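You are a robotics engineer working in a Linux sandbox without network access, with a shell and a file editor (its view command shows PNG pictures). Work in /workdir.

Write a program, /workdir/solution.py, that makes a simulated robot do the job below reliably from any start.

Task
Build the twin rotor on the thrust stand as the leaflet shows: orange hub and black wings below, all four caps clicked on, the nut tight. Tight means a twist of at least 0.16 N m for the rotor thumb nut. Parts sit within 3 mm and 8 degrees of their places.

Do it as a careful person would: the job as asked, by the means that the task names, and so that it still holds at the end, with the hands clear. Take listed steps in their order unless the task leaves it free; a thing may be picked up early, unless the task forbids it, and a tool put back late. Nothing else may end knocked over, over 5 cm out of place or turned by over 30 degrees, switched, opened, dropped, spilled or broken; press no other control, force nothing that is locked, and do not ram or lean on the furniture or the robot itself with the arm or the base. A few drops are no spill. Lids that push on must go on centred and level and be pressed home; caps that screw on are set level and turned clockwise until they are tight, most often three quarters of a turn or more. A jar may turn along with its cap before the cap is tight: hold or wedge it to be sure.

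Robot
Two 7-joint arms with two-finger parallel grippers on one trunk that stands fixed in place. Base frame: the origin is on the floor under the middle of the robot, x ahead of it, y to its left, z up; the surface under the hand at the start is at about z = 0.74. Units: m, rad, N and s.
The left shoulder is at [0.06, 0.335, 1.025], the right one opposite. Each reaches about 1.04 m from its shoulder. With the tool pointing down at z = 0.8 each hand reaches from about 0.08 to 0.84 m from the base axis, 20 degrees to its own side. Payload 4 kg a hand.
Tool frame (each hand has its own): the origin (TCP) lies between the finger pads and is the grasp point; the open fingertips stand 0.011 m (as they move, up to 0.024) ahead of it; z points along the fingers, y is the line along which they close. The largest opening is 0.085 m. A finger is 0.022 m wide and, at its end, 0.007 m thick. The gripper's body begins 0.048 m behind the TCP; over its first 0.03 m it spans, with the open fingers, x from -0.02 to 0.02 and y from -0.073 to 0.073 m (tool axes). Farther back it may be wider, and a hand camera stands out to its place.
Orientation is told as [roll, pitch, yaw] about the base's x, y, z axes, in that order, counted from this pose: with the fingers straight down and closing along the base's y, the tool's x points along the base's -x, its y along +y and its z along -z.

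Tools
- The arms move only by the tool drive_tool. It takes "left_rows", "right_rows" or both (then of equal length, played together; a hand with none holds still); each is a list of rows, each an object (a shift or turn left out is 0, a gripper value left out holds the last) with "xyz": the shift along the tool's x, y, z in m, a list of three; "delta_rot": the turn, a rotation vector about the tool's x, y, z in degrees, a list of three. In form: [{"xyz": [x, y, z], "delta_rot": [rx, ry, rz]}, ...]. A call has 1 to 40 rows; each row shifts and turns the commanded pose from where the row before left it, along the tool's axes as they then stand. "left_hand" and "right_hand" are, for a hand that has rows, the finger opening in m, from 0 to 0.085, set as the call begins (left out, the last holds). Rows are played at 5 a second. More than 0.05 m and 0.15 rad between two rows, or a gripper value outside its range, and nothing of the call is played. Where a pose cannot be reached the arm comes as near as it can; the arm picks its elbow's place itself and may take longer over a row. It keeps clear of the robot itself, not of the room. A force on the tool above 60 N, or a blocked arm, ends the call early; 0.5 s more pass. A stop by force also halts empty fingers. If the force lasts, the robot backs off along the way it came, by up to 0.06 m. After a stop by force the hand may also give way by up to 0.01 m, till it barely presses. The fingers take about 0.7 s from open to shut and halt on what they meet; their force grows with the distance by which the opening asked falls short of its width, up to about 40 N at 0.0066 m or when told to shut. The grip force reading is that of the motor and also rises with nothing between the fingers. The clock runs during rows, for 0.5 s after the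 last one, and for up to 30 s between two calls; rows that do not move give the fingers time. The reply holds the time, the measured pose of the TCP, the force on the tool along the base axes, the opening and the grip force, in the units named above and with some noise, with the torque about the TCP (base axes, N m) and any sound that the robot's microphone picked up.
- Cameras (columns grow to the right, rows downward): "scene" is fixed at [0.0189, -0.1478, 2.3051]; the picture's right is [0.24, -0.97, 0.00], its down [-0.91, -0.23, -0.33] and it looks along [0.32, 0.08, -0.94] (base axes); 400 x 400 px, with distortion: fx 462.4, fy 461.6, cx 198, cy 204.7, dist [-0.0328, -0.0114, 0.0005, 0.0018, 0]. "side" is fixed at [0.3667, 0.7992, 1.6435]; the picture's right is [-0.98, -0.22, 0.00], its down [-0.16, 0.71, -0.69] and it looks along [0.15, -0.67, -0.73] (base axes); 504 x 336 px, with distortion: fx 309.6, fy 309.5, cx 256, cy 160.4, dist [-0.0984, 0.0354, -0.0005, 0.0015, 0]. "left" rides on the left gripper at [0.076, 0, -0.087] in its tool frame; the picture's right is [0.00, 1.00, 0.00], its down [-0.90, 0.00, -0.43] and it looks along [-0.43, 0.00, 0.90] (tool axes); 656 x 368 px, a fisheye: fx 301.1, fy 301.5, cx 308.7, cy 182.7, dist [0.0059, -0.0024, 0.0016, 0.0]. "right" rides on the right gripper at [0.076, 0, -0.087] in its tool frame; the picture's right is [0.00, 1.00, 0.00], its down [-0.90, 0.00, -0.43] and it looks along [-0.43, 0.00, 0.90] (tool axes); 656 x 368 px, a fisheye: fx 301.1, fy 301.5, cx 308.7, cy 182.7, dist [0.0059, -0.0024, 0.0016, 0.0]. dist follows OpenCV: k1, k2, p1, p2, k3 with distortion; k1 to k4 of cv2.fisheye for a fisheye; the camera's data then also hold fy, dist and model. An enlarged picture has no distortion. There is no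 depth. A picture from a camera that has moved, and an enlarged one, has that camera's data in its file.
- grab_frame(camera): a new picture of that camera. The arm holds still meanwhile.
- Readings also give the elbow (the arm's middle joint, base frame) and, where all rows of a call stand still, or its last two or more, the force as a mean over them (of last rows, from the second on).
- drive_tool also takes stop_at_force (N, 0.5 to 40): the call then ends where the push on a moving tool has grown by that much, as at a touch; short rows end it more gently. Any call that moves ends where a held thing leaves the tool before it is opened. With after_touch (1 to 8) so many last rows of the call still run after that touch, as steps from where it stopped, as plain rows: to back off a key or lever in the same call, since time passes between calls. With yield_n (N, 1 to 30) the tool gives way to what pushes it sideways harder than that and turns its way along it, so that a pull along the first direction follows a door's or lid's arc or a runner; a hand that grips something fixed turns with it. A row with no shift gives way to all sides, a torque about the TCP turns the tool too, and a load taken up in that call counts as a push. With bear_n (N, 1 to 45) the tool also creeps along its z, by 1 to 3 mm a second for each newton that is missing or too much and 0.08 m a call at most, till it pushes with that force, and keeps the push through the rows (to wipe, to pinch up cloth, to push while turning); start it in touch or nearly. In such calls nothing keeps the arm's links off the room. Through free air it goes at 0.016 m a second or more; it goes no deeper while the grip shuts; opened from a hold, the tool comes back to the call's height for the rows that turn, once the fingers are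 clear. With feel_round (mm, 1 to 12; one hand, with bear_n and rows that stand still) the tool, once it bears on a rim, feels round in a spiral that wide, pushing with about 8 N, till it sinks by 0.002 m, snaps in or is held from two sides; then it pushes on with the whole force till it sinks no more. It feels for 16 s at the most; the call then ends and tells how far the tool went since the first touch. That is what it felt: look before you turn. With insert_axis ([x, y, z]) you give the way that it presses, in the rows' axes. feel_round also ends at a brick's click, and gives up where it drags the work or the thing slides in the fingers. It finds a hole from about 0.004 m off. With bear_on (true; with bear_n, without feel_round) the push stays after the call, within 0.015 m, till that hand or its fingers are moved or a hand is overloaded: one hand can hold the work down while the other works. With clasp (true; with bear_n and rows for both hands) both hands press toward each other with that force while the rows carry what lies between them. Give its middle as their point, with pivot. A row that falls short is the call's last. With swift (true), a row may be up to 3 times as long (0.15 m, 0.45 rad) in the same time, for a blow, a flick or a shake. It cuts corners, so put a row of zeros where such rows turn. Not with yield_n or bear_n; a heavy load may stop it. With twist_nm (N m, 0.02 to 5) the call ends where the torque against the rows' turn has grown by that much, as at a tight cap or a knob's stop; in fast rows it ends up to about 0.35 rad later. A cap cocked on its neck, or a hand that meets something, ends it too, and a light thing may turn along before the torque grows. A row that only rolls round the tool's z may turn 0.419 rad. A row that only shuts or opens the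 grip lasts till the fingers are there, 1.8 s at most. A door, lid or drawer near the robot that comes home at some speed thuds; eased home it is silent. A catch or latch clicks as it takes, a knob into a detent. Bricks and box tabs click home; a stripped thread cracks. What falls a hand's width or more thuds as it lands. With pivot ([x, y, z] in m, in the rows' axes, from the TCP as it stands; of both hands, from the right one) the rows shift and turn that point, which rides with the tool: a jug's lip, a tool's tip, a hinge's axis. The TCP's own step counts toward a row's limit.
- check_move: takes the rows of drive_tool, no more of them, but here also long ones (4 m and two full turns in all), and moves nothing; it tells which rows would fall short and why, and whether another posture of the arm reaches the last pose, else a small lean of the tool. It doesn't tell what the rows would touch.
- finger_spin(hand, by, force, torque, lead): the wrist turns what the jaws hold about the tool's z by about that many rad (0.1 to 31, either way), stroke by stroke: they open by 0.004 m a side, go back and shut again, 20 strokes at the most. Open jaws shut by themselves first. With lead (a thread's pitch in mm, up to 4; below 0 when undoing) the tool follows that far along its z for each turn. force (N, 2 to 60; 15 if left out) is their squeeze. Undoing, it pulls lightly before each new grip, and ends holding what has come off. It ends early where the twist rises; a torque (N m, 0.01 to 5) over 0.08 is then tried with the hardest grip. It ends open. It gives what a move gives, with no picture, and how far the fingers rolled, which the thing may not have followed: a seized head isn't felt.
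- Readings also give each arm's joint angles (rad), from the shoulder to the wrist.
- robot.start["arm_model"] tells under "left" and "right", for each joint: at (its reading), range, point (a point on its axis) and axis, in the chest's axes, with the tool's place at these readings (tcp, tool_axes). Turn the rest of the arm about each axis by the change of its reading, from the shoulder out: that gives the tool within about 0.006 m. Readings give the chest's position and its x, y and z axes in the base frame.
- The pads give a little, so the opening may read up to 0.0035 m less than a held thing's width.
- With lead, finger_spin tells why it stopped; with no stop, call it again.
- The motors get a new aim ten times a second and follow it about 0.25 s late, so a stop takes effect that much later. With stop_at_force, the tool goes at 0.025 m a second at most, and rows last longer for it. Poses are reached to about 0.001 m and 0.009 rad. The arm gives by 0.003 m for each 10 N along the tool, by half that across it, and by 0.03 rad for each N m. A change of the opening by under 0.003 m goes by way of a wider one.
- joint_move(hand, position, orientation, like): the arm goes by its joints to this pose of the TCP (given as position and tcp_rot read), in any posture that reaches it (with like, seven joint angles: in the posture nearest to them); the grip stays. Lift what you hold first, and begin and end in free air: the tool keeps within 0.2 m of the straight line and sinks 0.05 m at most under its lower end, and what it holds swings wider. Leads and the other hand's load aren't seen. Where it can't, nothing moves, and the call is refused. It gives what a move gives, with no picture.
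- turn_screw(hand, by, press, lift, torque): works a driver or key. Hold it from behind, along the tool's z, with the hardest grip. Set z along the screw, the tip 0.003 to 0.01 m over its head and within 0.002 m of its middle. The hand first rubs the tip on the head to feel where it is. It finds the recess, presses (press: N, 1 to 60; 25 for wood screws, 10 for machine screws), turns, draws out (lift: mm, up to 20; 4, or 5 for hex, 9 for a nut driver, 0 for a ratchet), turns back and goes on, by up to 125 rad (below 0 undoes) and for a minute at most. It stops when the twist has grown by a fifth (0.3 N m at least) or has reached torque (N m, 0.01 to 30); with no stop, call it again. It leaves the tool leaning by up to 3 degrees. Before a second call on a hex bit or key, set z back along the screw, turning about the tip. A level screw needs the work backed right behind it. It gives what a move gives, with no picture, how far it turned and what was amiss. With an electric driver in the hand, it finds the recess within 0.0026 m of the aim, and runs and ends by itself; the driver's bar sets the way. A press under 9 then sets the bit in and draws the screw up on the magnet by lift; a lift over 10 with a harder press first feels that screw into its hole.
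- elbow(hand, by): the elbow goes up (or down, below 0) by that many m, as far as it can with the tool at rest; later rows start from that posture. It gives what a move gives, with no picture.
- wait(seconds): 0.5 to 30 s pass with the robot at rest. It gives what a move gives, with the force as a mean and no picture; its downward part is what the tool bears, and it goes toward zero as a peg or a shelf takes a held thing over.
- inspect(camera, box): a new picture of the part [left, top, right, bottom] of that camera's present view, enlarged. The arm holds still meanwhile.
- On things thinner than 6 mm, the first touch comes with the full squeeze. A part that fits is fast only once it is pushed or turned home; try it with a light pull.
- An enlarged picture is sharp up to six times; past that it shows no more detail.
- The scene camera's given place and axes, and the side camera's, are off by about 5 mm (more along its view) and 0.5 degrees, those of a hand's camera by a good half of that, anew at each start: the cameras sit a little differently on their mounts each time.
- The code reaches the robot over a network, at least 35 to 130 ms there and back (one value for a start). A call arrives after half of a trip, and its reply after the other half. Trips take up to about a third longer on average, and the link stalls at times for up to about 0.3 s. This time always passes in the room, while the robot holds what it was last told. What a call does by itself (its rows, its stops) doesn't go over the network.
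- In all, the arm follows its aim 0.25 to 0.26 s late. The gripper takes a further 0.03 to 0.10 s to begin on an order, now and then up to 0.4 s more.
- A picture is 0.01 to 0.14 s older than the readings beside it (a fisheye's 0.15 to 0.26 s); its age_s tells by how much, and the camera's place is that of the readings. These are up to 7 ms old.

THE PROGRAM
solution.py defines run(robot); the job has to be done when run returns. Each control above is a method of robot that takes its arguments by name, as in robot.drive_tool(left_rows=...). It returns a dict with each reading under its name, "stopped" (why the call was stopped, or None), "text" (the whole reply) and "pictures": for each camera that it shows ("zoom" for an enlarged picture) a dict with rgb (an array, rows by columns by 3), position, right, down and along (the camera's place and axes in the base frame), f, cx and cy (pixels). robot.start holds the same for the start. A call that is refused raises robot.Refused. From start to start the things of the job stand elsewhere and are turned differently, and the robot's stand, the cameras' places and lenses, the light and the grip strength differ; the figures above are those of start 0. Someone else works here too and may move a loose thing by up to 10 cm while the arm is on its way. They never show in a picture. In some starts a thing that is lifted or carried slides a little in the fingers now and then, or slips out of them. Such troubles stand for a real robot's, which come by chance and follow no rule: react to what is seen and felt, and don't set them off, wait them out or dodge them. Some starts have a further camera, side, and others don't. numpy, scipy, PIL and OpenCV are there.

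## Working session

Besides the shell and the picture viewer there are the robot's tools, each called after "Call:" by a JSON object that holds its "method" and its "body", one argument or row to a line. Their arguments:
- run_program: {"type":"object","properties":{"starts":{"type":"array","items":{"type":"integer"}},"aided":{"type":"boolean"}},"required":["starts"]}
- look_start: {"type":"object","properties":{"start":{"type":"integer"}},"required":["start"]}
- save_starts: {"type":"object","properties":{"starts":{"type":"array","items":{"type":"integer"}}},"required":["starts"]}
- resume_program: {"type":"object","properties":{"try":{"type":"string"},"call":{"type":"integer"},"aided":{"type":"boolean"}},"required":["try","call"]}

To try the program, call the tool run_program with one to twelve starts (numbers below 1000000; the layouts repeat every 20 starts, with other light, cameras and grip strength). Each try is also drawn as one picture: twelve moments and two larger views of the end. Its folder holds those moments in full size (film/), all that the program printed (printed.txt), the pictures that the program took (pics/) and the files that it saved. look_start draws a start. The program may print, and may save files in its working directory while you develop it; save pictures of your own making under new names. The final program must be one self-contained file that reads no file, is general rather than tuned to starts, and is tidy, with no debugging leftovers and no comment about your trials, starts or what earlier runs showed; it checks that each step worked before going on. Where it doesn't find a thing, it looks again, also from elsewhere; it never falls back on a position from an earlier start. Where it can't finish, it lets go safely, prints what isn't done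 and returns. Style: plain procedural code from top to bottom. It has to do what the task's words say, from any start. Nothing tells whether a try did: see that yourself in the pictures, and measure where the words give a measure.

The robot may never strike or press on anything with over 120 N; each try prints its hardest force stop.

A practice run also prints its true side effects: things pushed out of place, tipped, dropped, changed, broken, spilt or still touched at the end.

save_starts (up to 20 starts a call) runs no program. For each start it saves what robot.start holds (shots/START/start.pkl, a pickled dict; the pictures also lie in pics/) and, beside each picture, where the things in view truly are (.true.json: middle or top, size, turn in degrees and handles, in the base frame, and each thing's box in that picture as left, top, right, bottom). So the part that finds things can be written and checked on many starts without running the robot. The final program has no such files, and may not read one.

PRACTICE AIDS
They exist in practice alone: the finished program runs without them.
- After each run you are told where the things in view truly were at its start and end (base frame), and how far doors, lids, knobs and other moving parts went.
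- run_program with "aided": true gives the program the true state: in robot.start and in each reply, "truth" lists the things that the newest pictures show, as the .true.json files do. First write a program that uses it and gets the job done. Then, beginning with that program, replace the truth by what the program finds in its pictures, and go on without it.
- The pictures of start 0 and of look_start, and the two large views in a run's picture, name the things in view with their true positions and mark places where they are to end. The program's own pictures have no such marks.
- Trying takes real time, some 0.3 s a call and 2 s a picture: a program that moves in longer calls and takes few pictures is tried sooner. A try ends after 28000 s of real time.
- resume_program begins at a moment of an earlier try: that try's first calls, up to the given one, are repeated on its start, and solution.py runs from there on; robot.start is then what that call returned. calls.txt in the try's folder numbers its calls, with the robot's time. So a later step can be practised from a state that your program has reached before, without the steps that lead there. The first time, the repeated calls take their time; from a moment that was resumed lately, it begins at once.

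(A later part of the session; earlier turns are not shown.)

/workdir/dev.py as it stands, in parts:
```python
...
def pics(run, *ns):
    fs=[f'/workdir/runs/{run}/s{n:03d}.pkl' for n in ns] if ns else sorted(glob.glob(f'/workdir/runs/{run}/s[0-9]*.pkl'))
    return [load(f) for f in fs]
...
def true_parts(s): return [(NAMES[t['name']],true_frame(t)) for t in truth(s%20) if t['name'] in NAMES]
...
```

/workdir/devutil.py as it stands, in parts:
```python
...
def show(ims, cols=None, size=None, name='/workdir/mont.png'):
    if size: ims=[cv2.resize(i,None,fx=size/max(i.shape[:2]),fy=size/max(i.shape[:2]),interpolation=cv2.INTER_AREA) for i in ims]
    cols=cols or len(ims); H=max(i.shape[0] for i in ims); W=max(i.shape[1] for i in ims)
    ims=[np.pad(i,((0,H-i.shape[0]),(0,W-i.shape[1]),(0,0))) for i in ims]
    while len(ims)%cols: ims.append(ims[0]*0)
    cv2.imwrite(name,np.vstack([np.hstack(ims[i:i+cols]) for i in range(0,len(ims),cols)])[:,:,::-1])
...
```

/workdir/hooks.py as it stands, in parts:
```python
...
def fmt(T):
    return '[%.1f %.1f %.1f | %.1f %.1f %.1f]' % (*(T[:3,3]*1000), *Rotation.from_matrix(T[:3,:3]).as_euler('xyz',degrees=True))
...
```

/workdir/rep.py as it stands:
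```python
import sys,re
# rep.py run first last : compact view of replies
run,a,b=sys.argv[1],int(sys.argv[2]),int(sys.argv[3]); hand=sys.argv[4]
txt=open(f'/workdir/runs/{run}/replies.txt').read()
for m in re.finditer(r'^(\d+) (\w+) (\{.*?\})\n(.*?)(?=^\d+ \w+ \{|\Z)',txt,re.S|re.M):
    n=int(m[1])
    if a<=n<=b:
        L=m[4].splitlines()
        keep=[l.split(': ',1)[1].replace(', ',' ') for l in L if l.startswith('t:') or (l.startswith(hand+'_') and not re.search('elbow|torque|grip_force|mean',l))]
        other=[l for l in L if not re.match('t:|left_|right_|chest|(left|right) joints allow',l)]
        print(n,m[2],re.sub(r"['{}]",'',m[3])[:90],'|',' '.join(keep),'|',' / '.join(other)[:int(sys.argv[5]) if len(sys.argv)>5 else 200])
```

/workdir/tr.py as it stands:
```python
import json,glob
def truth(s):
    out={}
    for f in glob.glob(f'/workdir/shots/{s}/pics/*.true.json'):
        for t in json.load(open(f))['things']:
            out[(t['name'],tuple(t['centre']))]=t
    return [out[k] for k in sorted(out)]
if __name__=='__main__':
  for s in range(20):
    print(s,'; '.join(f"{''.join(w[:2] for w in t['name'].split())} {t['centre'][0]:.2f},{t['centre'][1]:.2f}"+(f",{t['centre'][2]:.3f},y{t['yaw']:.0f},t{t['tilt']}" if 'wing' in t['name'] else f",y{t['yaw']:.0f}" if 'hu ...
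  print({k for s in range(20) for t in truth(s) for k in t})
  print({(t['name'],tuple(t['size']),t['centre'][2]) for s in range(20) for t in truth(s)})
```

```bash
cd /workdir; cat > t.py <<'E'
exec(open('dev.py').read())
P=pics('016_start12',28,29,40,41,81)+pics('016_start5',45)
show([p['image'] for p in P],3,520)
for k,T in true_parts(12):
    if 'wing' in k or k=='spacer': print(k,fmt(T))
E
python t.py; sed -n '/c136/,/c230/p' runs/016_start12/detail.txt | cut -c1-500;  sed -n '/c314/,/c346/p' runs/016_start12/detail.txt | cut -c1-300
```

```text
black wing [369.3 260.4 742.7 | -0.0 3.0 87.0]
black wing [526.1 315.8 741.0 | 0.0 0.0 118.0]
spacer [486.0 124.0 740.0 | 0.0 0.0 110.0]
white wing [548.9 -119.0 747.7 | -0.0 3.0 -63.0]
white wing [612.3 -344.7 742.7 | 0.0 3.0 -105.0]
[391/831 c136 #41]    seen [368.5 261.3 742.3 | 17.5 2.9 87.9] 0.53 moved [0.8 5.6 1.7 | 17.5 0.7 -1.1]
[391/831 c136 #41]    SETBACK it isn't where it was
[435/955 c162 #51] leaflet 0.63 [681. 414.]; rest 0.92 [585. 345.]; rest 0.86 [ 585. -204.]; black wing 0.85 [527. 315.]; black wing 0.39 [369. 261.]; cap 0.98 [640. 460.]; cap 0.97 [382. 200.]; cap 0.95 [ 449. -348.]; cap 0.93 [ 746. -130.]; spacer 0.74 [487. 124.]; motor 0.52 [518. -63.]; blue hub 0.77 [729. -79.]; white wing 0.94 [ 612. -344.]; white wing 0.86 [ 549. -118.]; panel 0.46 [417.  40.]; nut 0.83 [ 431. -210.]
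[503/1178 c185 #61] leaflet 0.63 [681. 414.]; rest 0.91 [585. 345.]; rest 0.86 [ 585. -205.]; black wing 0.86 [527. 315.]; black wing 0.40 [369. 261.]; cap 0.98 [640. 460.]; cap 0.96 [ 449. -348.]; cap 0.94 [382. 200.]; cap 0.94 [ 747. -131.]; spacer 0.68 [487. 124.]; motor 0.48 [519. -63.]; blue hub 0.69 [730. -79.]; white wing 0.91 [ 550. -119.]; white wing 0.88 [ 612. -345.]; panel 0.59 [417.  41.]; nut 0.83 [ 431. -210.]
[503/1224 c187 #61] white wing right tilt -15 grip 17 cost 3.4 from [549.6 -118.7 746.2 | 0.0 2.6 -63.6] to TABLE [450.0 170.0 740.0 | 0.0 0.0 90.0]
[540/1237 c191 #63]    seen [549.6 -118.7 748.4 | 1.0 2.8 -63.7] 0.98 moved [-0.2 0.0 2.2 | 1.0 0.2 -0.0]
[547/1245 c193 #63]    shut 16.1 [-0.1 -0.1 -0.3] 30.4 [0.2 -1.5 -1.0 | 0.3 0.1 -0.1]
[562/1276 c196 #63]    lower to -5.0: [0.8 -1.9 1.5 | -0.2 0.2 0.0] [0.  0.4 0.5] STOP 
[571/1324 c201 #63] black wing left tilt +25 grip 1 cost 6.0 from [369.4 260.9 741.4 | -0.0 2.4 87.0] to orange hub
[596/1338 c205 #65]    seen [369.0 260.6 741.5 | -0.4 2.9 87.1] 0.97 moved [-0.3 0.4 0.1 | -0.4 0.5 0.1]
[602/1345 c207 #65]    shut 15.9 [-0.4  0.5  0.1] 30.8 [0.5 1.1 -1.6 | 0.2 -0.0 0.1]
[613/1365 c210 #66]    held [-0.1 -0.2 0.1 | -0.0 0.0 0.7] 0.91 slid [-0.8 -0.2 -0.2 | -0.1 -0.4 0.7] 0.98 shift 0.18
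[613/1366 c210 #66]    hub [0.1 0.2 60.0 | 0.0 0.0 -89.3] 0.78
[620/1377 c212 #66]    lower to -3.0: [0.1 2.1 18.3 | 0.2 0.3 -0.0] [ 0.9 -0.1  0.5] STOP 
[623/1384 c214 #66]    lower to -3.0: [-0.2 2.0 18.2 | 0.1 0.4 0.0] [-0.6  0.2  1. ] STOP 
[627/1391 c216 #66]    lower to -3.0: [0.2 2.1 18.0 | -0.2 -0.0 -0.0] [0.  0.5 0.6] STOP 
[630/1398 c218 #66]    lower to -3.0: [0.6 2.0 18.0 | -0.2 -0.1 -0.0] [-1.  -0.9  1.5] STOP 
[634/1406 c220 #66]    lower to -3.0: [-0.8 2.0 18.0 | -0.2 0.3 0.1] [-0.1 -0.2  1.1] STOP 
[639/1416 c222 #66]    lower to -3.0: [-0.1 2.0 4.4 | 0.1 -0.2 0.3] [-0.2  0.8  1.4] STOP 
[643/1422 c225 #67]    hub [-0.2 0.0 60.0 | 0.0 0.0 -87.3] 0.68
[643/1422 c225 #67]    after [-0.1 0.3 3.1 | -0.0 1.0 -2.1] 0.56
[649/1433 c228 #68]    hub [0.2 -0.1 60.0 | 0.0 0.0 -87.2] 0.91
[649/1433 c228 #68]    after [-0.1 0.1 2.1 | -0.0 -0.9 -2.6] 0.95
[653/1437 c229 #68] checkpoint 3
[653/1439 c231 #68] black wing left tilt +15 grip 0 cost 4.7 from [527.2 315.4 744.0 | 0.0 3.4 118.7] to orange hub
[661/1454 c235 #70]    seen [527.6 315.8 744.5 | -8.0 3.1 118.6] 0.93 moved [0.1 -0.5 0.4 | -8.0 -0.4 -0.1]
[668/1460 c237 #70]    shut 16.3 [-0.4  1.2  0.3] 30.7 [-0.3 1.4 -1.1 | 0.0 0.2 0.1]
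[675/1475 c240 #71]    held [0.1 0.1 -0.2 | 0.0 -0.0 0.2] 0.84 slid [-1.5 0.1 -1.2 | -0.1 1.4 -0.3] 0.91 shift 0.53
[675/1476 c240 #71]    hub [-0.1 -0.2 60.0 | 0.0 0.0 -86.9] 0.61
[682/1491 c242 #71]    lower to -3.0: [-0.2 -0.6 6.2 | -0.0 0.1 0.0] [ 0.4 -1.5 -0.3] STOP 
[685/1498 c244 #71]    lower to -3.0: [-0.2 -1.4 6.1 | -0.2 0.2 -0.2] [-0.6 -0.7  1.7] STOP 
[689/1505 c246 #71]    lower to -3.0: [-1.2 -0.6 6.5 | -0.2 0.7 -0.2] [ 0.2 -2.5  0.6] STOP 
[692/1513 c248 #71]    lower to -3.0: [-0.2 -1.2 6.2 | -0.4 0.3 0.1] [ 0.2 -1.   0.4] STOP 
[695/1520 c250 #71]    lower to -3.0: [-0.2 -1.0 5.2 | -0.1 -0.1 0.0] [-0.7  0.1  1. ] STOP 
[698/1529 c252 #71]    lower to -3.0: [-0.7 -0.4 5.2 | -0.1 -0.1 0.0] [-0.5 -0.2  0.4] STOP 
[702/1537 c254 #71]    lower to -3.0: [-2.4 -0.8 5.1 | -0.3 0.5 -0.1] [-0.4 -0.3  0.2] STOP 
[705/1545 c256 #71]    lower to -3.0: [0.5 -1.1 5.4 | -0.3 0.3 -0.1] [-1.5  2.5  0.4] STOP 
[708/1552 c258 #72]    held [-0.0 0.0 0.0 | -0.0 0.0 0.0] 0.84 slid [-0.7 0.0 -0.1 | -0.1 1.6 -0.4] 0.93 shift 0.47
[708/1552 c258 #72]    hub [-0.1 -0.1 60.0 | 0.0 0.0 -90.7] 0.61
[713/1561 c260 #72]    lower to -3.0: [-1.6 -1.6 20.4 | -0.5 0.7 -0.2] [-1.4 -0.2  1.6] STOP 
[717/1568 c262 #72]    lower to -3.0: [-1.8 -1.3 19.8 | -0.4 0.4 -0.3] [0.7 0.9 0.2] STOP 
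[722/1577 c264 #72]    lower to -3.0: [-2.1 -1.2 5.6 | -0.3 0.4 -0.3] [-0.6  0.6  0.3] STOP 
[725/1583 c266 #72]    lower to -3.0: [-0.6 -1.6 6.8 | -0.4 0.3 -0.3] [0.2 1.8 0.5] STOP 
[729/1590 c268 #72]    lower to -3.0: [-1.6 -1.0 0.2 | -0.3 0.4 -0.4] [-1.1  2.4  4.1]  
[734/1599 c272 #73]    hub [-0.2 -0.1 60.0 | 0.0 0.0 -89.4] 0.74
[734/1599 c272 #73]    after [-0.2 0.0 1.0 | -0.0 2.2 -1.1] 0.91
[740/1606 c274 #73] checkpoint 4
[740/1611 c276 #73] cap right tilt +25 grip 2 cost 2.7 from [382.1 200.0 740.0 | 0.0 0.0 0.0] to orange hub
[751/1619 c278 #74]    seen [381.4 200.6 740.0 | 0.0 0.0 -0.0] 1.00 moved [-0.7 0.6 0.0 | -0.0 0.0 -0.0]
[758/1625 c280 #74]    shut 15.5 [-1.3 -0.3  0.3] 30.9 [-0.9 -1.0 1.1 | 0.2 0.0 -0.1]
[766/1640 c283 #75]    held [0.0 -0.0 -0.1 | -0.0 -0.0 -0.0] 0.52 slid [-0.8 0.2 2.0 | 0.1 2.2 0.0] 1.00 shift 1.85
[766/1641 c283 #75]    hub [-0.0 -0.1 60.0 | 0.0 0.0 -89.4] 0.72
[772/1652 c285 #75]    lower to -3.0: [-1.2 1.0 1.2 | 0.3 0.3 0.1] [-0.7 -0.5  7.5]  
[775/1658 c286 #75]    lower to -12.0: [-1.7 1.4 -0.1 | 0.5 0.6 0.1] [-3.2 -3.  16.5]  heard: snap
[780/1667 c290 #76]    hub [0.0 0.1 60.0 | 0.0 0.0 -87.4] 0.71
[780/1667 c290 #76]    after [-0.0 -0.0 0.8 | 0.0 -0.0 -0.0] 0.97
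[788/1673 c292 #76] checkpoint 5
[788/1676 c294 #76] cap left tilt -25 grip 6 cost 3.2 from [640.4 460.4 739.9 | 0.0 0.0 0.0] to orange hub
[794/1682 c296 #77]    seen [640.1 460.4 740.0 | 0.0 -0.0 -0.0] 1.00 moved [-0.3 0.0 0.0 | 0.0 -0.0 -0.0]
[800/1688 c298 #77]    shut 16.3 [1.  0.9 1. ] 30.9 [0.2 1.3 3.1 | -0.2 0.3 -0.3]
[809/1705 c301 #78]    held [0.1 0.1 0.0 | 0.0 -0.0 -0.0] 0.56 slid [0.6 -0.1 0.7 | -0.0 0.0 0.0] 0.93 shift 0.59
[809/1706 c301 #78]    hub [-0.3 0.0 60.0 | 0.0 0.0 -87.6] 0.87
[816/1717 c303 #78]    lower to -3.0: [-0.4 -0.3 2.0 | 0.1 0.1 -0.4] [-0.6 -0.3  0.8] STOP 
[819/1724 c304 #78]    lower to -12.0: [0.2 -0.7 0.7 | -0.2 0.4 -0.4] [-0.1  0.2  2.5] STOP heard: snap
[820/1726 c305 #78]    squared by -2.4
[824/1733 c308 #79]    hub [-0.2 0.1 60.0 | 0.0 0.0 -91.2] 0.79
[824/1733 c308 #79]    after [-0.0 0.0 0.0 | 0.0 0.0 0.0] 0.00
[830/1740 c311 #80]    hub [-0.1 -0.2 60.0 | 0.0 0.0 -90.6] 0.83
[830/1740 c311 #80]    after [-0.1 0.1 1.0 | -0.0 0.0 -0.0] 1.00
[833/1743 c312 #80] checkpoint 6
[833/1745 c314 #80] spacer right tilt -38 grip 7 cost 3.4 from [486.6 124.3 739.7 | 0.0 -0.0 0.0] to stand
[840/1752 c316 #81]    seen [488.0 124.2 739.7 | 0.0 -0.0 0.0] 0.13 moved [1.4 -0.0 0.0 | 0.0 0.0 -0.0]
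[840/1752 c316 #81]    SETBACK it isn't where it was
[884/1832 c342 #91] leaflet 0.63 [681. 414.]; rest 0.97 [585. 345.]; rest 0.96 [ 585. -204.]; spacer 0.78 [488. 189.]; motor 0.56 [518. -63.]; blue hub 0.74 [729. -79.]; white wing 0.93 [ 612. -345.]; white wing 0.91 [453. 171.]; cap 0.98 [ 449. -348.]; cap 0.97 [ 746. -131.]; panel 0.46 [417.  40.]; nut 0.86 [ 431. -210.]
[884/1849 c344 #91] spacer right tilt +38 grip 3 cost 3.4 from [488.0 188.8 739.9 | -0.0 0.0 0.0] to stand
[914/1857 c346 #92]    seen [489.4 188.8 740.0 | 0.0 0.0 -0.0] 0.92 moved [1.4 0.1 0.1 | 0.0 -0.0 -0.0]
[920/1864 c348 #92]    shut 22.1 [-0.3 -0.3  1. ] 30.7 [-2.5 -0.1 -1.4 | -0.0 0.0 0.2]
[928/1885 c351 #93]    held [-0.0 0.3 0.2 | 0.0 0.0 0.0] 0.98 slid [1.1 0.3 0.5 | 0.0 -0.1 -0.0] 0.99 shift 0.09
[941/1910 c354 #93]    lower to -3.0: [-1.1 -0.0 0.2 | -0.0 0.2 -0.1] [-2.  -3.5  4.7]  
[945/1921 c358 #94]    after [-0.0 0.1 0.5 | -0.0 -0.0 -0.0] 0.91
[953/1930 c360 #94] checkpoint 7
[953/1934 c362 #94] motor left tilt -38 grip 7 cost 2.2 from [518.3 -63.1 740.1 | -0.0 -0.0 0.0] to stand
[960/1943 c364 #95]    seen [518.2 -63.3 740.0 | -0.0 -0.0 0.0] 0.97 moved [-0.1 -0.3 -0.1 | 0.0 -0.0 0.0]
[966/1951 c366 #95]    shut 43.4 [-0.3 -0.7  0. ] 30.5 [-1.3 -0.6 -0.0 | -0.2 0.0 0.1]
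[973/1969 c369 #96]    held [0.5 -0.1 -0.2 | -0.0 -0.0 -0.0] 0.98 slid [0.5 -0.1 -0.5 | 0.0 0.3 0.0] 0.98 shift 0.07
[985/1994 c372 #96]    lower to -3.0: [0.5 0.0 -0.0 | 0.1 0.4 -0.1] [0.4 1.9 5.8]  
[990/2007 c376 #97]    after [0.4 0.4 -0.4 | -0.0 0.0 0.0] 0.92
[996/2015 c378 #97] checkpoint 8
[996/2018 c380 #97] blue hub right tilt -15 grip 25 cost 2.3 from [729.3 -79.3 739.9 | 0.0 -0.0 5.1] to stand
[1002/2026 c382 #98]    seen [728.7 -79.3 739.9 | -0.0 -0.0 5.0] 0.91 moved [-0.7 0.1 -0.0 | -0.0 -0.0 -0.1]
[1008/2035 c384 #98]    shut 21.9 [-0.4 -0.6  0.4] 30.9 [0.8 -0.4 -0.3 | 0.1 -0.1 0.1]
[1016/2051 c387 #99]    held [0.3 -0.3 0.0 | -0.1 -0.0 -0.0] 0.85 slid [0.5 -0.4 -0.3 | -0.3 -0.1 0.0] 0.89 shift 0.11
[1026/2073 c389 #99]    lower to -3.0: [0.4 -0.4 -0.4 | -0.1 0.1 -0.1] [-4.7 -0.9  4.9]  
[1031/2086 c393 #100]    hub [-0.3 0.1 134.0 | 0.0 0.0 179.7] 0.84
[1031/2086 c393 #100]    after [0.1 -0.0 -0.3 | 0.0 0.0 0.0] 0.84
[1037/2094 c395 #100] checkpoint 9
[1037/2105 c397 #100] white wing left tilt -15 grip 6 cost 3.3 from [453.4 170.6 741.3 | -0.0 2.6 89.9] to blue hub
[1049/2116 c401 #102]    seen [453.0 171.3 740.5 | 1.2 2.2 89.9] 0.95 moved [0.8 0.4 -0.9 | 1.2 -0.4 -0.0]
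[1055/2125 c403 #102]    shut 16.1 [0.3 0.1 0.7] 30.6 [-0.3 -0.6 0.9 | 0.1 0.1 0.3]
[1064/2144 c406 #103]    held [0.2 -0.1 0.1 | -0.0 -0.0 0.2] 1.00 slid [0.1 -0.1 0.4 | -0.0 0.2 0.2] 1.00 shift 0.06
[1064/2144 c406 #103]    hub [-0.3 0.1 134.0 | -0.0 0.0 179.9] 0.88
[1072/2166 c408 #103]    lower to -3.0: [-0.0 0.7 0.6 | 0.1 0.2 -0.1] [-2.1  0.6  6.7]  
[1076/2182 c412 #104]    hub [-0.4 0.1 134.0 | -0.0 0.0 -179.8] 0.76
[1076/2182 c412 #104]    after [0.0 -0.0 -0.0 | -0.0 3.1 1.1] 0.98
[1082/2188 c414 #104] checkpoint 10
[1082/2190 c416 #104] white wing right tilt +0 grip 3 cost 5.4 from [612.4 -344.7 741.1 | -0.0 2.6 -105.0] to blue hub
[1091/2203 c420 #106]    seen [612.7 -344.5 741.9 | 1.1 1.7 -104.8] 1.00 moved [-0.3 0.2 0.8 | 1.1 -0.9 0.2]
[1097/2212 c422 #106]    shut 16.5 [0.1 0.  0.7] 30.5 [-1.3 -1.0 0.6 | 0.1 -0.3 0.2]
[1107/2239 c425 #107]    held [-0.1 0.2 0.1 | -0.0 0.0 -0.5] 0.89 slid [0.0 0.2 0.6 | 0.0 0.1 -0.5] 0.95 shift 0.08
[1107/2239 c425 #107]    hub [-0.1 0.2 134.0 | -0.0 0.0 -179.7] 0.73
[1114/2267 c427 #107]    lower to -3.0: [0.1 0.4 1.6 | -0.0 -0.1 -0.1] [-0.8 -0.6  6.1]  
[1119/2281 c431 #108]    hub [-0.1 0.1 134.0 | 0.0 0.0 -178.4] 0.71
[1119/2281 c431 #108]    after [-0.1 0.1 0.5 | -0.0 0.6 -1.7] 0.92
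[1125/2288 c433 #108] checkpoint 11
[1125/2294 c435 #108] cap right tilt -15 grip 5 cost 2.8 from [746.0 -130.6 740.0 | -0.0 -0.0 0.0] to blue hub
[1133/2302 c437 #109]    seen [745.5 -130.1 740.0 | -0.0 -0.0 -0.0] 1.00 moved [-0.5 0.5 0.0 | -0.0 -0.0 -0.0]
[1139/2309 c439 #109]    shut 16.1 [-0.1 -0.9  0.7] 30.6 [0.3 0.1 -0.4 | 0.2 0.0 0.2]
[1147/2328 c442 #110]    held [0.2 -0.2 0.1 | -0.0 -0.0 0.0] 0.95 slid [0.2 -0.3 0.2 | -0.1 -0.2 0.0] 0.95 shift 0.05
[1147/2329 c442 #110]    hub [-0.2 0.0 134.0 | 0.0 0.0 -178.2] 0.69
[1153/2348 c444 #110]    lower to -3.0: [0.4 0.9 0.2 | -0.1 -0.3 0.1] [0.2 0.3 1. ] STOP heard: snap
[1154/2354 c445 #110]    squared by -1.8
[1158/2363 c448 #111]    hub [-0.2 0.3 134.0 | 0.0 0.0 -178.4] 0.73
[1158/2363 c448 #111]    after [0.0 0.0 0.0 | -0.0 0.0 0.0] 0.00
[1164/2372 c451 #112]    hub [0.1 -0.1 134.0 | 0.0 0.0 -178.4] 0.71
[1164/2372 c451 #112]    after [-0.1 0.1 0.8 | -0.0 0.0 -0.0] 0.97
[1168/2376 c452 #112] checkpoint 12
[1168/2378 c454 #112] cap right tilt +0 grip 0 cost 3.2 from [448.8 -348.2 740.0 | -0.0 -0.0 0.0] to blue hub
[1173/2386 c456 #113]    seen [448.3 -348.4 740.0 | -0.0 -0.0 -0.0] 0.96 moved [-0.5 -0.3 0.0 | -0.0 -0.0 -0.0]
[1179/2395 c458 #113]    shut 15.3 [-0.9  0.3  0.1] 30.8 [0.8 -0.7 0.5 | 0.0 -0.0 -0.1]
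[1186/2417 c461 #114]    held [-0.1 0.0 0.0 | 0.0 0.0 -0.0] 0.93 slid [-0.4 0.2 0.0 | 0.1 0.6 -0.0] 0.96 shift 0.19
[1186/2417 c461 #114]    hub [-0.1 -0.0 134.0 | 0.0 0.0 -178.2] 0.78
[1192/2439 c463 #114]    lower to -3.0: [0.3 -0.1 1.2 | 0.1 0.0 0.1] [-2.9  1.   5.5]  
[1194/2452 c464 #114]    lower to -12.0: [-0.4 0.6 -0.3 | 0.3 -0.2 0.2] [-5.7 -1.3 15.4]  heard: snap
[1197/2464 c465 #114]    squared by -1.8
[1201/2473 c468 #115]    hub [-0.0 0.1 134.0 | 0.0 0.0 -178.7] 0.56
[1201/2474 c468 #115]    after [0.0 0.3 2.2 | -0.0 0.0 0.0] 1.00
[1206/2479 c470 #115] checkpoint 13
[1206/2481 c472 #115] panel right tilt +50 grip 4 cost 4.8 from [417.3 40.4 739.8 | -0.0 0.0 -4.9] to stand
[1213/2491 c474 #116]    seen [416.7 42.0 740.0 | -0.0 -0.0 -5.1] 0.89 moved [-0.7 1.5 0.2 | -0.0 -0.0 -0.2]
[1220/2498 c476 #116]    shut 24.0 [ 0.3 -0.2  0.2] 30.7 [0.9 -0.5 -0.4 | 0.0 0.2 0.1]
[1227/2513 c479 #117]    held [-0.1 0.2 0.4 | -0.0 -0.1 0.0] 0.88 slid [-0.5 0.2 0.4 | -0.1 -0.1 -0.0] 0.88 shift 0.08
[1236/2530 c481 #117]    lower to -3.0: [-1.1 -0.0 0.7 | 0.2 0.5 0.3] [-1.1  3.5  5.7]  
[1241/2543 c485 #118]    after [-0.8 0.0 0.1 | 0.0 -0.0 0.4] 0.90
[1248/2551 c487 #118] checkpoint 14
[1248/2553 c489 #118] nut left tilt +0 grip 0 cost 2.5 from [431.1 -209.9 739.9 | -0.0 0.0 0.0] to stand
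[1256/2563 c491 #119]    seen [430.4 -210.2 739.9 | 0.0 -0.0 0.0] 0.93 moved [-0.7 -0.3 -0.0 | 0.0 -0.0 0.0]
[1263/2571 c493 #119]    shut 31.7 [-0.3  0.  -0.4] 31.0 [0.9 4.4 -2.3 | 0.1 -0.0 -0.1]
[1270/2589 c496 #120]    held [-0.0 0.2 -0.0 | 0.0 -0.0 -0.0] 0.96 slid [-0.3 0.1 -0.5 | 0.1 -0.2 -0.0] 0.96 shift 0.08
[1275/2598 c498 #120]    lower to -3.0: [0.2 -2.7 6.8 | -0.3 0.1 -0.1] [ 0.4  0.3 -0.4] STOP 
[1280/2605 c500 #120]    lower to -3.0: [0.1 -2.3 6.6 | -0.3 0.1 -0.1] [-0.5 -0.7  0.4] STOP 
[1283/2612 c502 #120]    lower to -3.0: [0.5 -1.7 6.6 | -0.3 -0.0 -0.1] [-1.   0.5  0.6] STOP 
[1287/2618 c504 #120]    lower to -3.0: [0.4 -1.0 5.5 | -0.0 0.1 -0.1] [-1.5  1.5  1.8] STOP 
[1291/2625 c506 #120]    lower to -3.0: [0.5 -2.1 6.3 | -0.3 0.1 -0.1] [-1.2 -0.7  0.7] STOP 
[1295/2632 c508 #120]    lower to -3.0: [0.5 -1.3 6.7 | -0.3 -0.0 -0.1] [ 0.2 -0.2  1.2] STOP 
[1299/2639 c510 #120]    lower to -3.0: [0.1 -2.1 6.7 | -0.3 -0.0 -0.1] [0.4 0.7 0.5] STOP 
[1303/2646 c512 #120]    lower to -3.0: [1.6 -2.4 6.5 | -0.7 -0.1 -0.1] [-0.5 -0.5  0.2] STOP 
[1304/2653 c514 #121]    held [-0.0 0.1 -0.0 | 0.0 -0.0 -0.0] 0.96 slid [-0.1 0.0 -0.1 | 0.1 0.0 -0.0] 0.96 shift 0.03
[1310/2662 c516 #121]    lower to -3.0: [0.5 -1.1 5.9 | -0.0 0.0 0.2] [-1.8 -0.4 -0.8] STOP 
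[1313/2669 c518 #121]    lower to -3.0: [1.0 -2.1 6.7 | -0.0 0.0 0.2] [0.2 0.7 0.2] STOP 
[1317/2676 c520 #121]    lower to -3.0: [0.2 -1.7 6.4 | -0.0 0.0 0.2] [0.6 0.2 1.4] STOP 
[1321/2682 c522 #121]    lower to -3.0: [0.4 -2.8 6.6 | -0.0 0.0 0.2] [0.6 0.4 0.6] STOP 
[1325/2689 c524 #121]    lower to -3.0: [-0.4 -0.5 0.1 | -0.0 0.0 0.2] [-5.1  2.5  5. ]  
[1392/2781 c525 #121]    spin [555.6 69.5 929.1 | -0.1 -0.2 145.2] [ 0.3 -0.1  0.4] 0.0479 None ['stopped', 'text', 't', 'fingers rolled', 'strokes', 'pictures'] 
      fingers rolled: 17.104 / strokes: 6
[1451/2860 c526 #121]    spin [555.7 69.3 927.1 | -0.8 -0.2 145.0] [-0.4 -0.6 -0.4] 0.0479 None ['stopped', 'text', 't', 'fingers rolled', 'strokes', 'pictures'] 
      fingers rolled: 12.566 / strokes: 5
[1504/2924 c527 #121]    spin [555.1 71.8 926.9 | 0.3 0.6 -90.4] [ 0.1 -0.3  0.9] 0.0479 the twist at the wrist rose to the torque asked for ['stopped', 'text', 't', 'fingers rolled', 'strokes', 'pictures'] 
      fingers rolled: 7.854 / strokes: 5 / stopped: the twist at the wrist rose to the torque asked for
[1516/2941 c528 #121]    spin [555.3 72.2 927.2 | 0.2 0.6 -91.6] [-0.5  0.3 -0.9] 0.0474 the twist at the wrist rose to the torque asked for ['stopped', 'text', 't', 'fingers rolled', 'strokes', 'pictures'] 
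      fingers rolled: 0.017 / strokes: 2 / stopped: the twist at the wrist rose to the torque asked for
[1523/2950 c531 #122]    after [-0.3 0.4 1.6 | -0.0 -0.0 -0.0] 0.96
[833/1745 c314 #80] spacer right tilt -38 grip 7 cost 3.4 from [486.6 124.3 739.7 | 0.0 -0.0 0.0] to stand
[840/1752 c316 #81]    seen [488.0 124.2 739.7 | 0.0 -0.0 0.0] 0.13 moved [1.4 -0.0 0.0 | 0.0 0.0 -0.0]
[840/1752 c316 #81]    SETBACK it isn't where it was
[884/1832 c342 #91] leaflet 0.63 [681. 414.]; rest 0.97 [585. 345.]; rest 0.96 [ 585. -204.]; spacer 0.78 [488. 189.]; motor 0.56 [518. -63.]; blue hub 0.74 [729. -79.]; white wing 0.93 [ 612. -345.]; white wing 0.91 [453. 171.]; cap 0.98 [ 449. -348.]; cap 0.97 [ 746. -131.]; panel 0.46 [417.  40.]
[884/1849 c344 #91] spacer right tilt +38 grip 3 cost 3.4 from [488.0 188.8 739.9 | -0.0 0.0 0.0] to stand
[914/1857 c346 #92]    seen [489.4 188.8 740.0 | 0.0 0.0 -0.0] 0.92 moved [1.4 0.1 0.1 | 0.0 -0.0 -0.0]
```

View /workdir/mont.png

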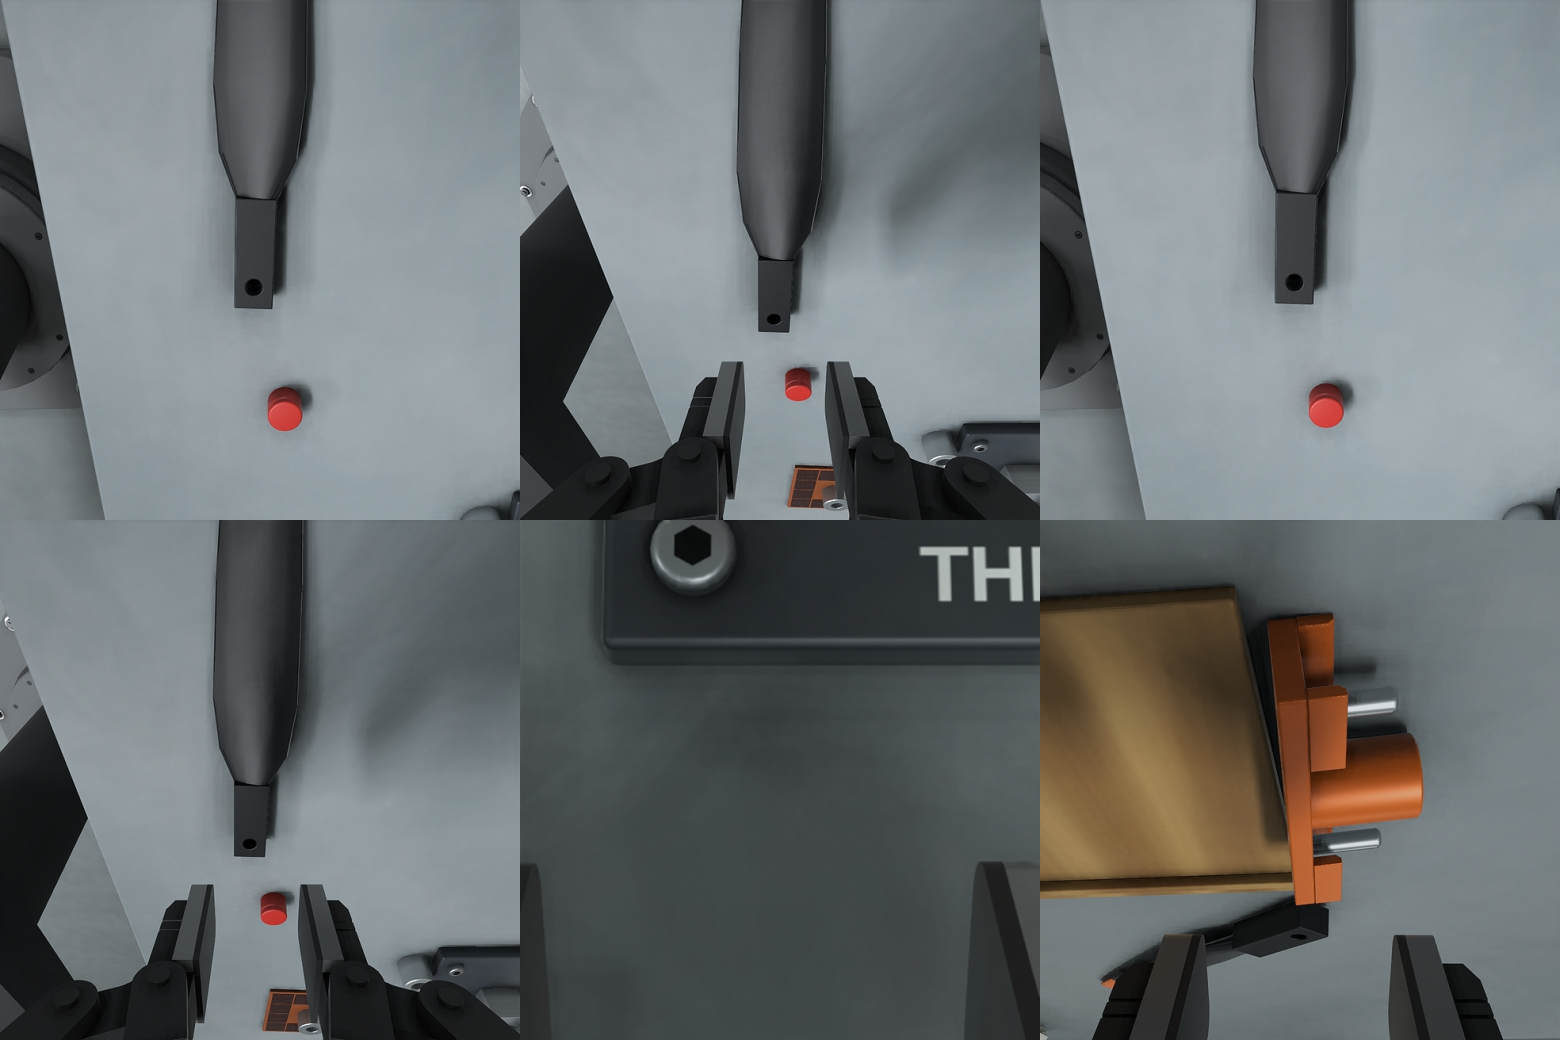

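```bash
cd /workdir; for s in 2 3 5 10 12 15 16 18; do grep -h "\] left \[\|\] right \[" runs/016_start$s/detail.txt | cut -c1-200; done; python rep.py 016_start12 207 223 left 400 | cut -c1-520; python rep.py 016_start12 493 501 left 10
```

```text
[80/111 c37 #15] left [ 1.21  0.85  3.38 -2.82 -0.66 -2.05  0.72 -0.91 -0.56] [605.1 20.1 740.4 | -0.0 0.0 0.1]
[107/145 c49 #20] right [ 3.65 -2.99 -0.63 -0.85  0.85 -2.29 -0.   -0.28 -0.51] [605.0 20.0 740.1 | -0.0 0.0 0.0]
[83/116 c38 #15] left [-2.76  0.25  3.64 -0.85 -0.4   0.82  1.32 -0.16 -1.13] [555.0 20.0 739.9 | -0.0 0.0 -0.1]
[111/155 c51 #20] right [ 2.59  0.69  2.77  2.17 -5.39 -1.64  2.34  0.53 -0.97] [555.0 20.2 740.0 | -0.0 0.0 -0.1]
[78/115 c37 #15] left [ 0.04 -0.16  2.14 -1.62  0.43  1.03 -0.31  0.85  1.44] [604.9 20.0 739.7 | -0.0 0.0 0.0]
[105/151 c49 #20] right [ 0.28 -0.41 -2.25 -2.22  2.11 -2.58 -0.12  0.69  2.07] [604.9 19.9 740.0 | -0.0 0.0 0.1]
[78/103 c37 #15] left [ 1.9  -1.14  0.05 -3.21 -0.5  -3.7  -0.23  2.28  1.63] [555.0 70.2 739.9 | -0.0 0.0 0.1]
[107/139 c50 #20] right [-0.49 -0.5  -1.76 -0.92  1.98  1.38  0.78  1.98 -0.61] [554.9 70.4 740.1 | -0.0 0.0 0.1]
[82/114 c38 #15] left [-1.09 -1.84 -2.14  0.28 -1.59 -0.07 -1.65  0.56 -1.54] [555.4 70.3 740.2 | -0.0 0.0 0.1]
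[112/155 c51 #20] right [-0.2   2.22  1.79 -4.41  2.79  6.46 -2.3   0.96 -0.25] [555.1 70.1 740.2 | -0.0 0.0 -0.1]
[80/115 c38 #15] left [ 1.16 -2.26 -3.55 -1.18 -2.54 -4.57 -0.52 -0.08  1.12] [605.1 20.1 740.0 | -0.0 0.0 -0.0]
[106/150 c50 #20] right [ 2.65  0.54  0.96  0.24  1.22  3.2  -0.31  0.18  1.19] [605.0 20.3 740.9 | -0.0 0.0 -0.1]
[76/114 c37 #15] left [-0.36 -0.65 -3.65 -5.62  0.03  4.33  0.33 -0.06 -0.07] [605.0 120.1 740.1 | -0.0 -0.0 180.0]
[95/143 c49 #20] right [ 0.64 -2.46  4.22 -0.22 -5.06  3.4  -0.05 -0.13  0.22] [605.0 119.8 738.5 | -0.0 -0.0 179.8]
[82/112 c37 #15] left [-1.31 -1.57  4.01 -2.64 -1.93  1.4  -0.96  0.09  1.09] [555.0 70.1 740.2 | 0.0 -0.0 179.9]
[111/150 c50 #20] right [-0.92 -3.29  2.94 -1.33 -1.39  0.33 -0.43  0.1   1.23] [555.0 70.3 739.7 | 0.0 -0.0 -180.0]
207 drive_tool left_rows: 3, left_hand: 0.0 | 601.8 [0.3713 0.2856 0.7721] [-0.002 -0.487 -1.625] [-0.4 0.5 0.1] 0.0159 [-0.63 0.742 -0.445 2.225 -0.415 0.421 -0.853] | 
208 drive_tool left_rows: 15 | 605.5 [0.4807 0.2498 1.07] [0.002 -0.003 -1.618] [-0.7 0.6 0.4] 0.0159 [-0.019 0.298 -0.281 1.438 0.079 1.414 -1.785] | 
209 drive_tool left_rows: 36 | 613.4 [0.5268 0.0178 0.867] [0.004 -0.431 1.578] [-0.4 0.1 -0.6] 0.0159 [0.543 1.051 -0.571 0.935 0.73 1.648 0.525] | 
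210 inspect camera: left, box: [167, 97, 399, 328] |  | 2.44 times; it has an f, cx and cy of its own
211 drive_tool left_rows: 5 | 615.6 [0.5563 0.017 0.8687] [-0.002 -0.436 1.571] [0.6 -0.1 0.6] 0.0159 [0.555 1.103 -0.548 0.796 0.75 1.698 0.611] | 
212 drive_tool left_rows: 24, stop_at_force: 10 | 619.5 [0.5579 0.0165 0.8559] [-0.003 -0.442 1.574] [0.9 -0.1 0.5] 0.0159 [0.559 1.121 -0.538 0.794 0.752 1.682 0.606] | stopped in row 16 (left hand): the force on the tool changed by as much as was asked; the commanded pose now lies on the row's line, as far along as the tool got
213 drive_tool left_rows: 2 | 620.5 [0.558 0.0176 0.8607] [0.003 -0.437 1.571] [-0.1 -0.4 0.2] 0.0159 [0.553 1.115 -0.541 0.791 0.747 1.689 0.614] | 
214 drive_tool left_rows: 18, stop_at_force: 10 | 623.0 [0.5579 0.0168 0.8558] [0.0 -0.443 1.574] [-0.6 0.2 1.0] 0.0159 [0.56 1.122 -0.532 0.789 0.747 1.686 0.607] | stopped in row 9 (left hand): the force on the tool changed by as much as was asked; the commanded pose now lies on the row's line, as far along as the tool got
215 drive_tool left_rows: 2 | 624.1 [0.5565 0.0165 0.8599] [0.005 -0.436 1.571] [0.2 -0.3 -0.5] 0.0159 [0.557 1.115 -0.538 0.791 0.742 1.688 0.613] | 
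216 drive_tool left_rows: 18, stop_at_force: 10 | 626.6 [0.5581 0.0157 0.8557] [0.005 -0.436 1.571] [0.0 0.5 0.6] 0.0159 [0.559 1.124 -0.531 0.784 0.74 1.684 0.616] | stopped in row 9 (left hand): the force on the tool changed by as much as was asked; the commanded pose now lies on the row's line, as far along as the tool got
217 drive_tool left_rows: 2 | 627.7 [0.5587 0.0175 0.8591] [0.005 -0.436 1.571] [-0.1 -0.9 -0.3] 0.0159 [0.555 1.117 -0.532 0.787 0.738 1.686 0.618] | 
218 drive_tool left_rows: 18, stop_at_force: 10 | 630.2 [0.558 0.0171 0.8558] [0.005 -0.435 1.571] [-1.0 -0.9 1.5] 0.0159 [0.557 1.119 -0.529 0.792 0.737 1.679 0.616] | stopped in row 9 (left hand): the force on the tool changed by as much as was asked; the commanded pose now lies on the row's line, as far along as the tool got
219 drive_tool left_rows: 2 | 631.3 [0.5583 0.0174 0.8587] [0.005 -0.437 1.571] [-0.8 -0.9 1.2] 0.0159 [0.557 1.115 -0.527 0.789 0.735 1.684 0.618] | 
220 drive_tool left_rows: 18, stop_at_force: 10 | 633.8 [0.559 0.0174 0.8556] [0.005 -0.442 1.574] [-0.1 -0.2 1.1] 0.0159 [0.562 1.124 -0.52 0.78 0.737 1.688 0.618] | stopped in row 9 (left hand): the force on the tool changed by as much as was asked; the commanded pose now lies on the row's line, as far along as the tool got
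221 drive_tool left_rows: 2 | 634.8 [0.5572 0.0174 0.86] [-0.002 -0.435 1.578] [-0.6 -0.2 0.2] 0.0159 [0.559 1.108 -0.524 0.801 0.733 1.677 0.609] | 
222 drive_tool left_rows: 18, stop_at_force: 10 | 638.9 [0.5571 0.017 0.8422] [0.0 -0.433 1.578] [-0.2 0.8 1.4] 0.0159 [0.557 1.126 -0.517 0.82 0.731 1.642 0.595] | stopped in row 17 (left hand): the force on the tool changed by as much as was asked; the commanded pose now lies on the row's line, as far along as the tool got
223 drive_tool left_rows: 3, left_hand: 0.024 | 640.3 [0.5563 0.0177 0.8421] [-0.002 -0.433 1.569] [0.4 0.2 0.0] 0.0238 [0.555 1.121 -0.518 0.833 0.733 1.635 0.597] | 
493 drive_tool left_rows: 3, left_hand: 0.0 | 1262.6 [0.4342 -0.2127 0.7683] [-0.002 0.0 -2.354] [-0.3 0.0 -0.4] 0.0317 [1.058 1.108 0.246 0.92 -0.243 1.138 -1.63] | 
494 drive_tool left_rows: 21 | 1267.5 [0.4841 0.2468 1.0712] [-0.002 0.0 -2.354] [0.1 -0.2 0.1] 0.0317 [0.457 0.297 0.37 1.436 -0.106 1.429 -0.873] | 
495 drive_tool left_rows: 10 | 1270.2 [0.5583 0.0674 0.9775] [0.002 0.0 -2.353] [-0.1 0.9 -1.2] 0.0317 [0.648 0.663 0.328 1.152 -0.206 1.354 -1.131] | 
496 inspect camera: left, box: [229, 157, 387, 315] |  | 3.79 times
497 drive_tool left_rows: 3 | 1272.2 [0.558 0.0683 0.9777] [0.002 0.0 -2.353] [0.4 0.0 -0.5] 0.0317 [0.648 0.661 0.328 1.157 -0.206 1.353 -1.129] | 
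498 drive_tool left_rows: 15, stop_at_force: 10 | 1275.4 [0.5581 0.0691 0.9673] [0.002 -0.002 -2.353] [0.4 0.3 -0.4] 0.0317 [0.646 0.667 0.325 1.18 -0.206 1.325 -1.126] | stopped in
499 drive_tool left_rows: 2 | 1276.5 [0.558 0.0694 0.9712] [0.002 0.0 -2.353] [-0.7 0.7 -0.7] 0.0317 [0.646 0.663 0.326 1.173 -0.206 1.333 -1.126] | 
500 drive_tool left_rows: 13, stop_at_force: 10 | 1279.5 [0.5577 0.0693 0.9671] [0.002 -0.002 -2.353] [-0.5 -0.7 0.4] 0.0317 [0.646 0.667 0.325 1.182 -0.206 1.325 -1.126] | stopped in
501 drive_tool left_rows: 2 | 1280.5 [0.5581 0.0709 0.9706] [0.002 0.0 -2.353] [-0.7 0.8 -0.1] 0.0317 [0.644 0.663 0.325 1.176 -0.204 1.332 -1.124] | 
```

```bash
cd /workdir; for s in 2 3 5 10 12 15 16 18; do echo "== $s: $(grep -c 'lower to -3' runs/016_start$s/detail.txt)"; grep "lower to -3\|tilt" runs/016_start$s/detail.txt | awk '/tilt/{k=$4" "$5" "$6" "$7" "$8; n=0} /lower/{n++; if(n==1) first=$0; if(n==2) print k, first}' | cut -c1-200; done
```

```text
== 2: 20
orange hub left tilt +38 [217/381 c78 #25]    lower to -3.0: [-0.8 -0.6 122.4 | 0.1 0.2 -0.0] [-0.3 -0.5 -0.3] STOP 
cap right tilt +25 grip [477/989 c169 #41]    lower to -3.0: [-0.7 3.1 9.0 | -0.1 0.2 -0.3] [-0.6 -0.2  0.1] STOP 
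spacer left tilt +38 grip [525/1087 c190 #44]    lower to -3.0: [-0.6 -0.5 89.0 | 0.1 -0.1 -0.1] [-1.   0.2  0.4] STOP 
== 3: 15
== 5: 1
== 10: 21
cap left tilt +25 grip [911/2011 c334 #113]    lower to -3.0: [-0.5 -0.4 7.2 | -0.2 -0.2 0.1] [-0.3  0.8  1. ] STOP 
white wing left tilt -15 [1141/2452 c428 #129]    lower to -3.0: [0.1 0.5 16.5 | 0.2 -0.1 0.0] [-0.2  0.6 -0.3] STOP 
white wing right tilt +0 [1186/2551 c451 #133]    lower to -3.0: [1.9 -1.0 19.9 | 0.3 -0.6 -0.2] [ 0.7 -0.3  0.5] STOP 
== 12: 44
black wing left tilt +25 [620/1377 c212 #66]    lower to -3.0: [0.1 2.1 18.3 | 0.2 0.3 -0.0] [ 0.9 -0.1  0.5] STOP 
black wing left tilt +15 [682/1491 c242 #71]    lower to -3.0: [-0.2 -0.6 6.2 | -0.0 0.1 0.0] [ 0.4 -1.5 -0.3] STOP 
nut left tilt +0 grip [1275/2598 c498 #120]    lower to -3.0: [0.2 -2.7 6.8 | -0.3 0.1 -0.1] [ 0.4  0.3 -0.4] STOP 
== 15: 19
white wing right tilt -25 [806/1675 c303 #69]    lower to -3.0: [0.8 0.4 12.7 | 0.3 -0.0 0.3] [-0.9  0.2 -0.1] STOP 
== 16: 15
== 18: 16
black wing right tilt +15 [423/875 c145 #36]    lower to -3.0: [0.5 1.4 18.4 | 0.1 0.1 -0.2] [0.1 0.3 0.2] STOP 
```

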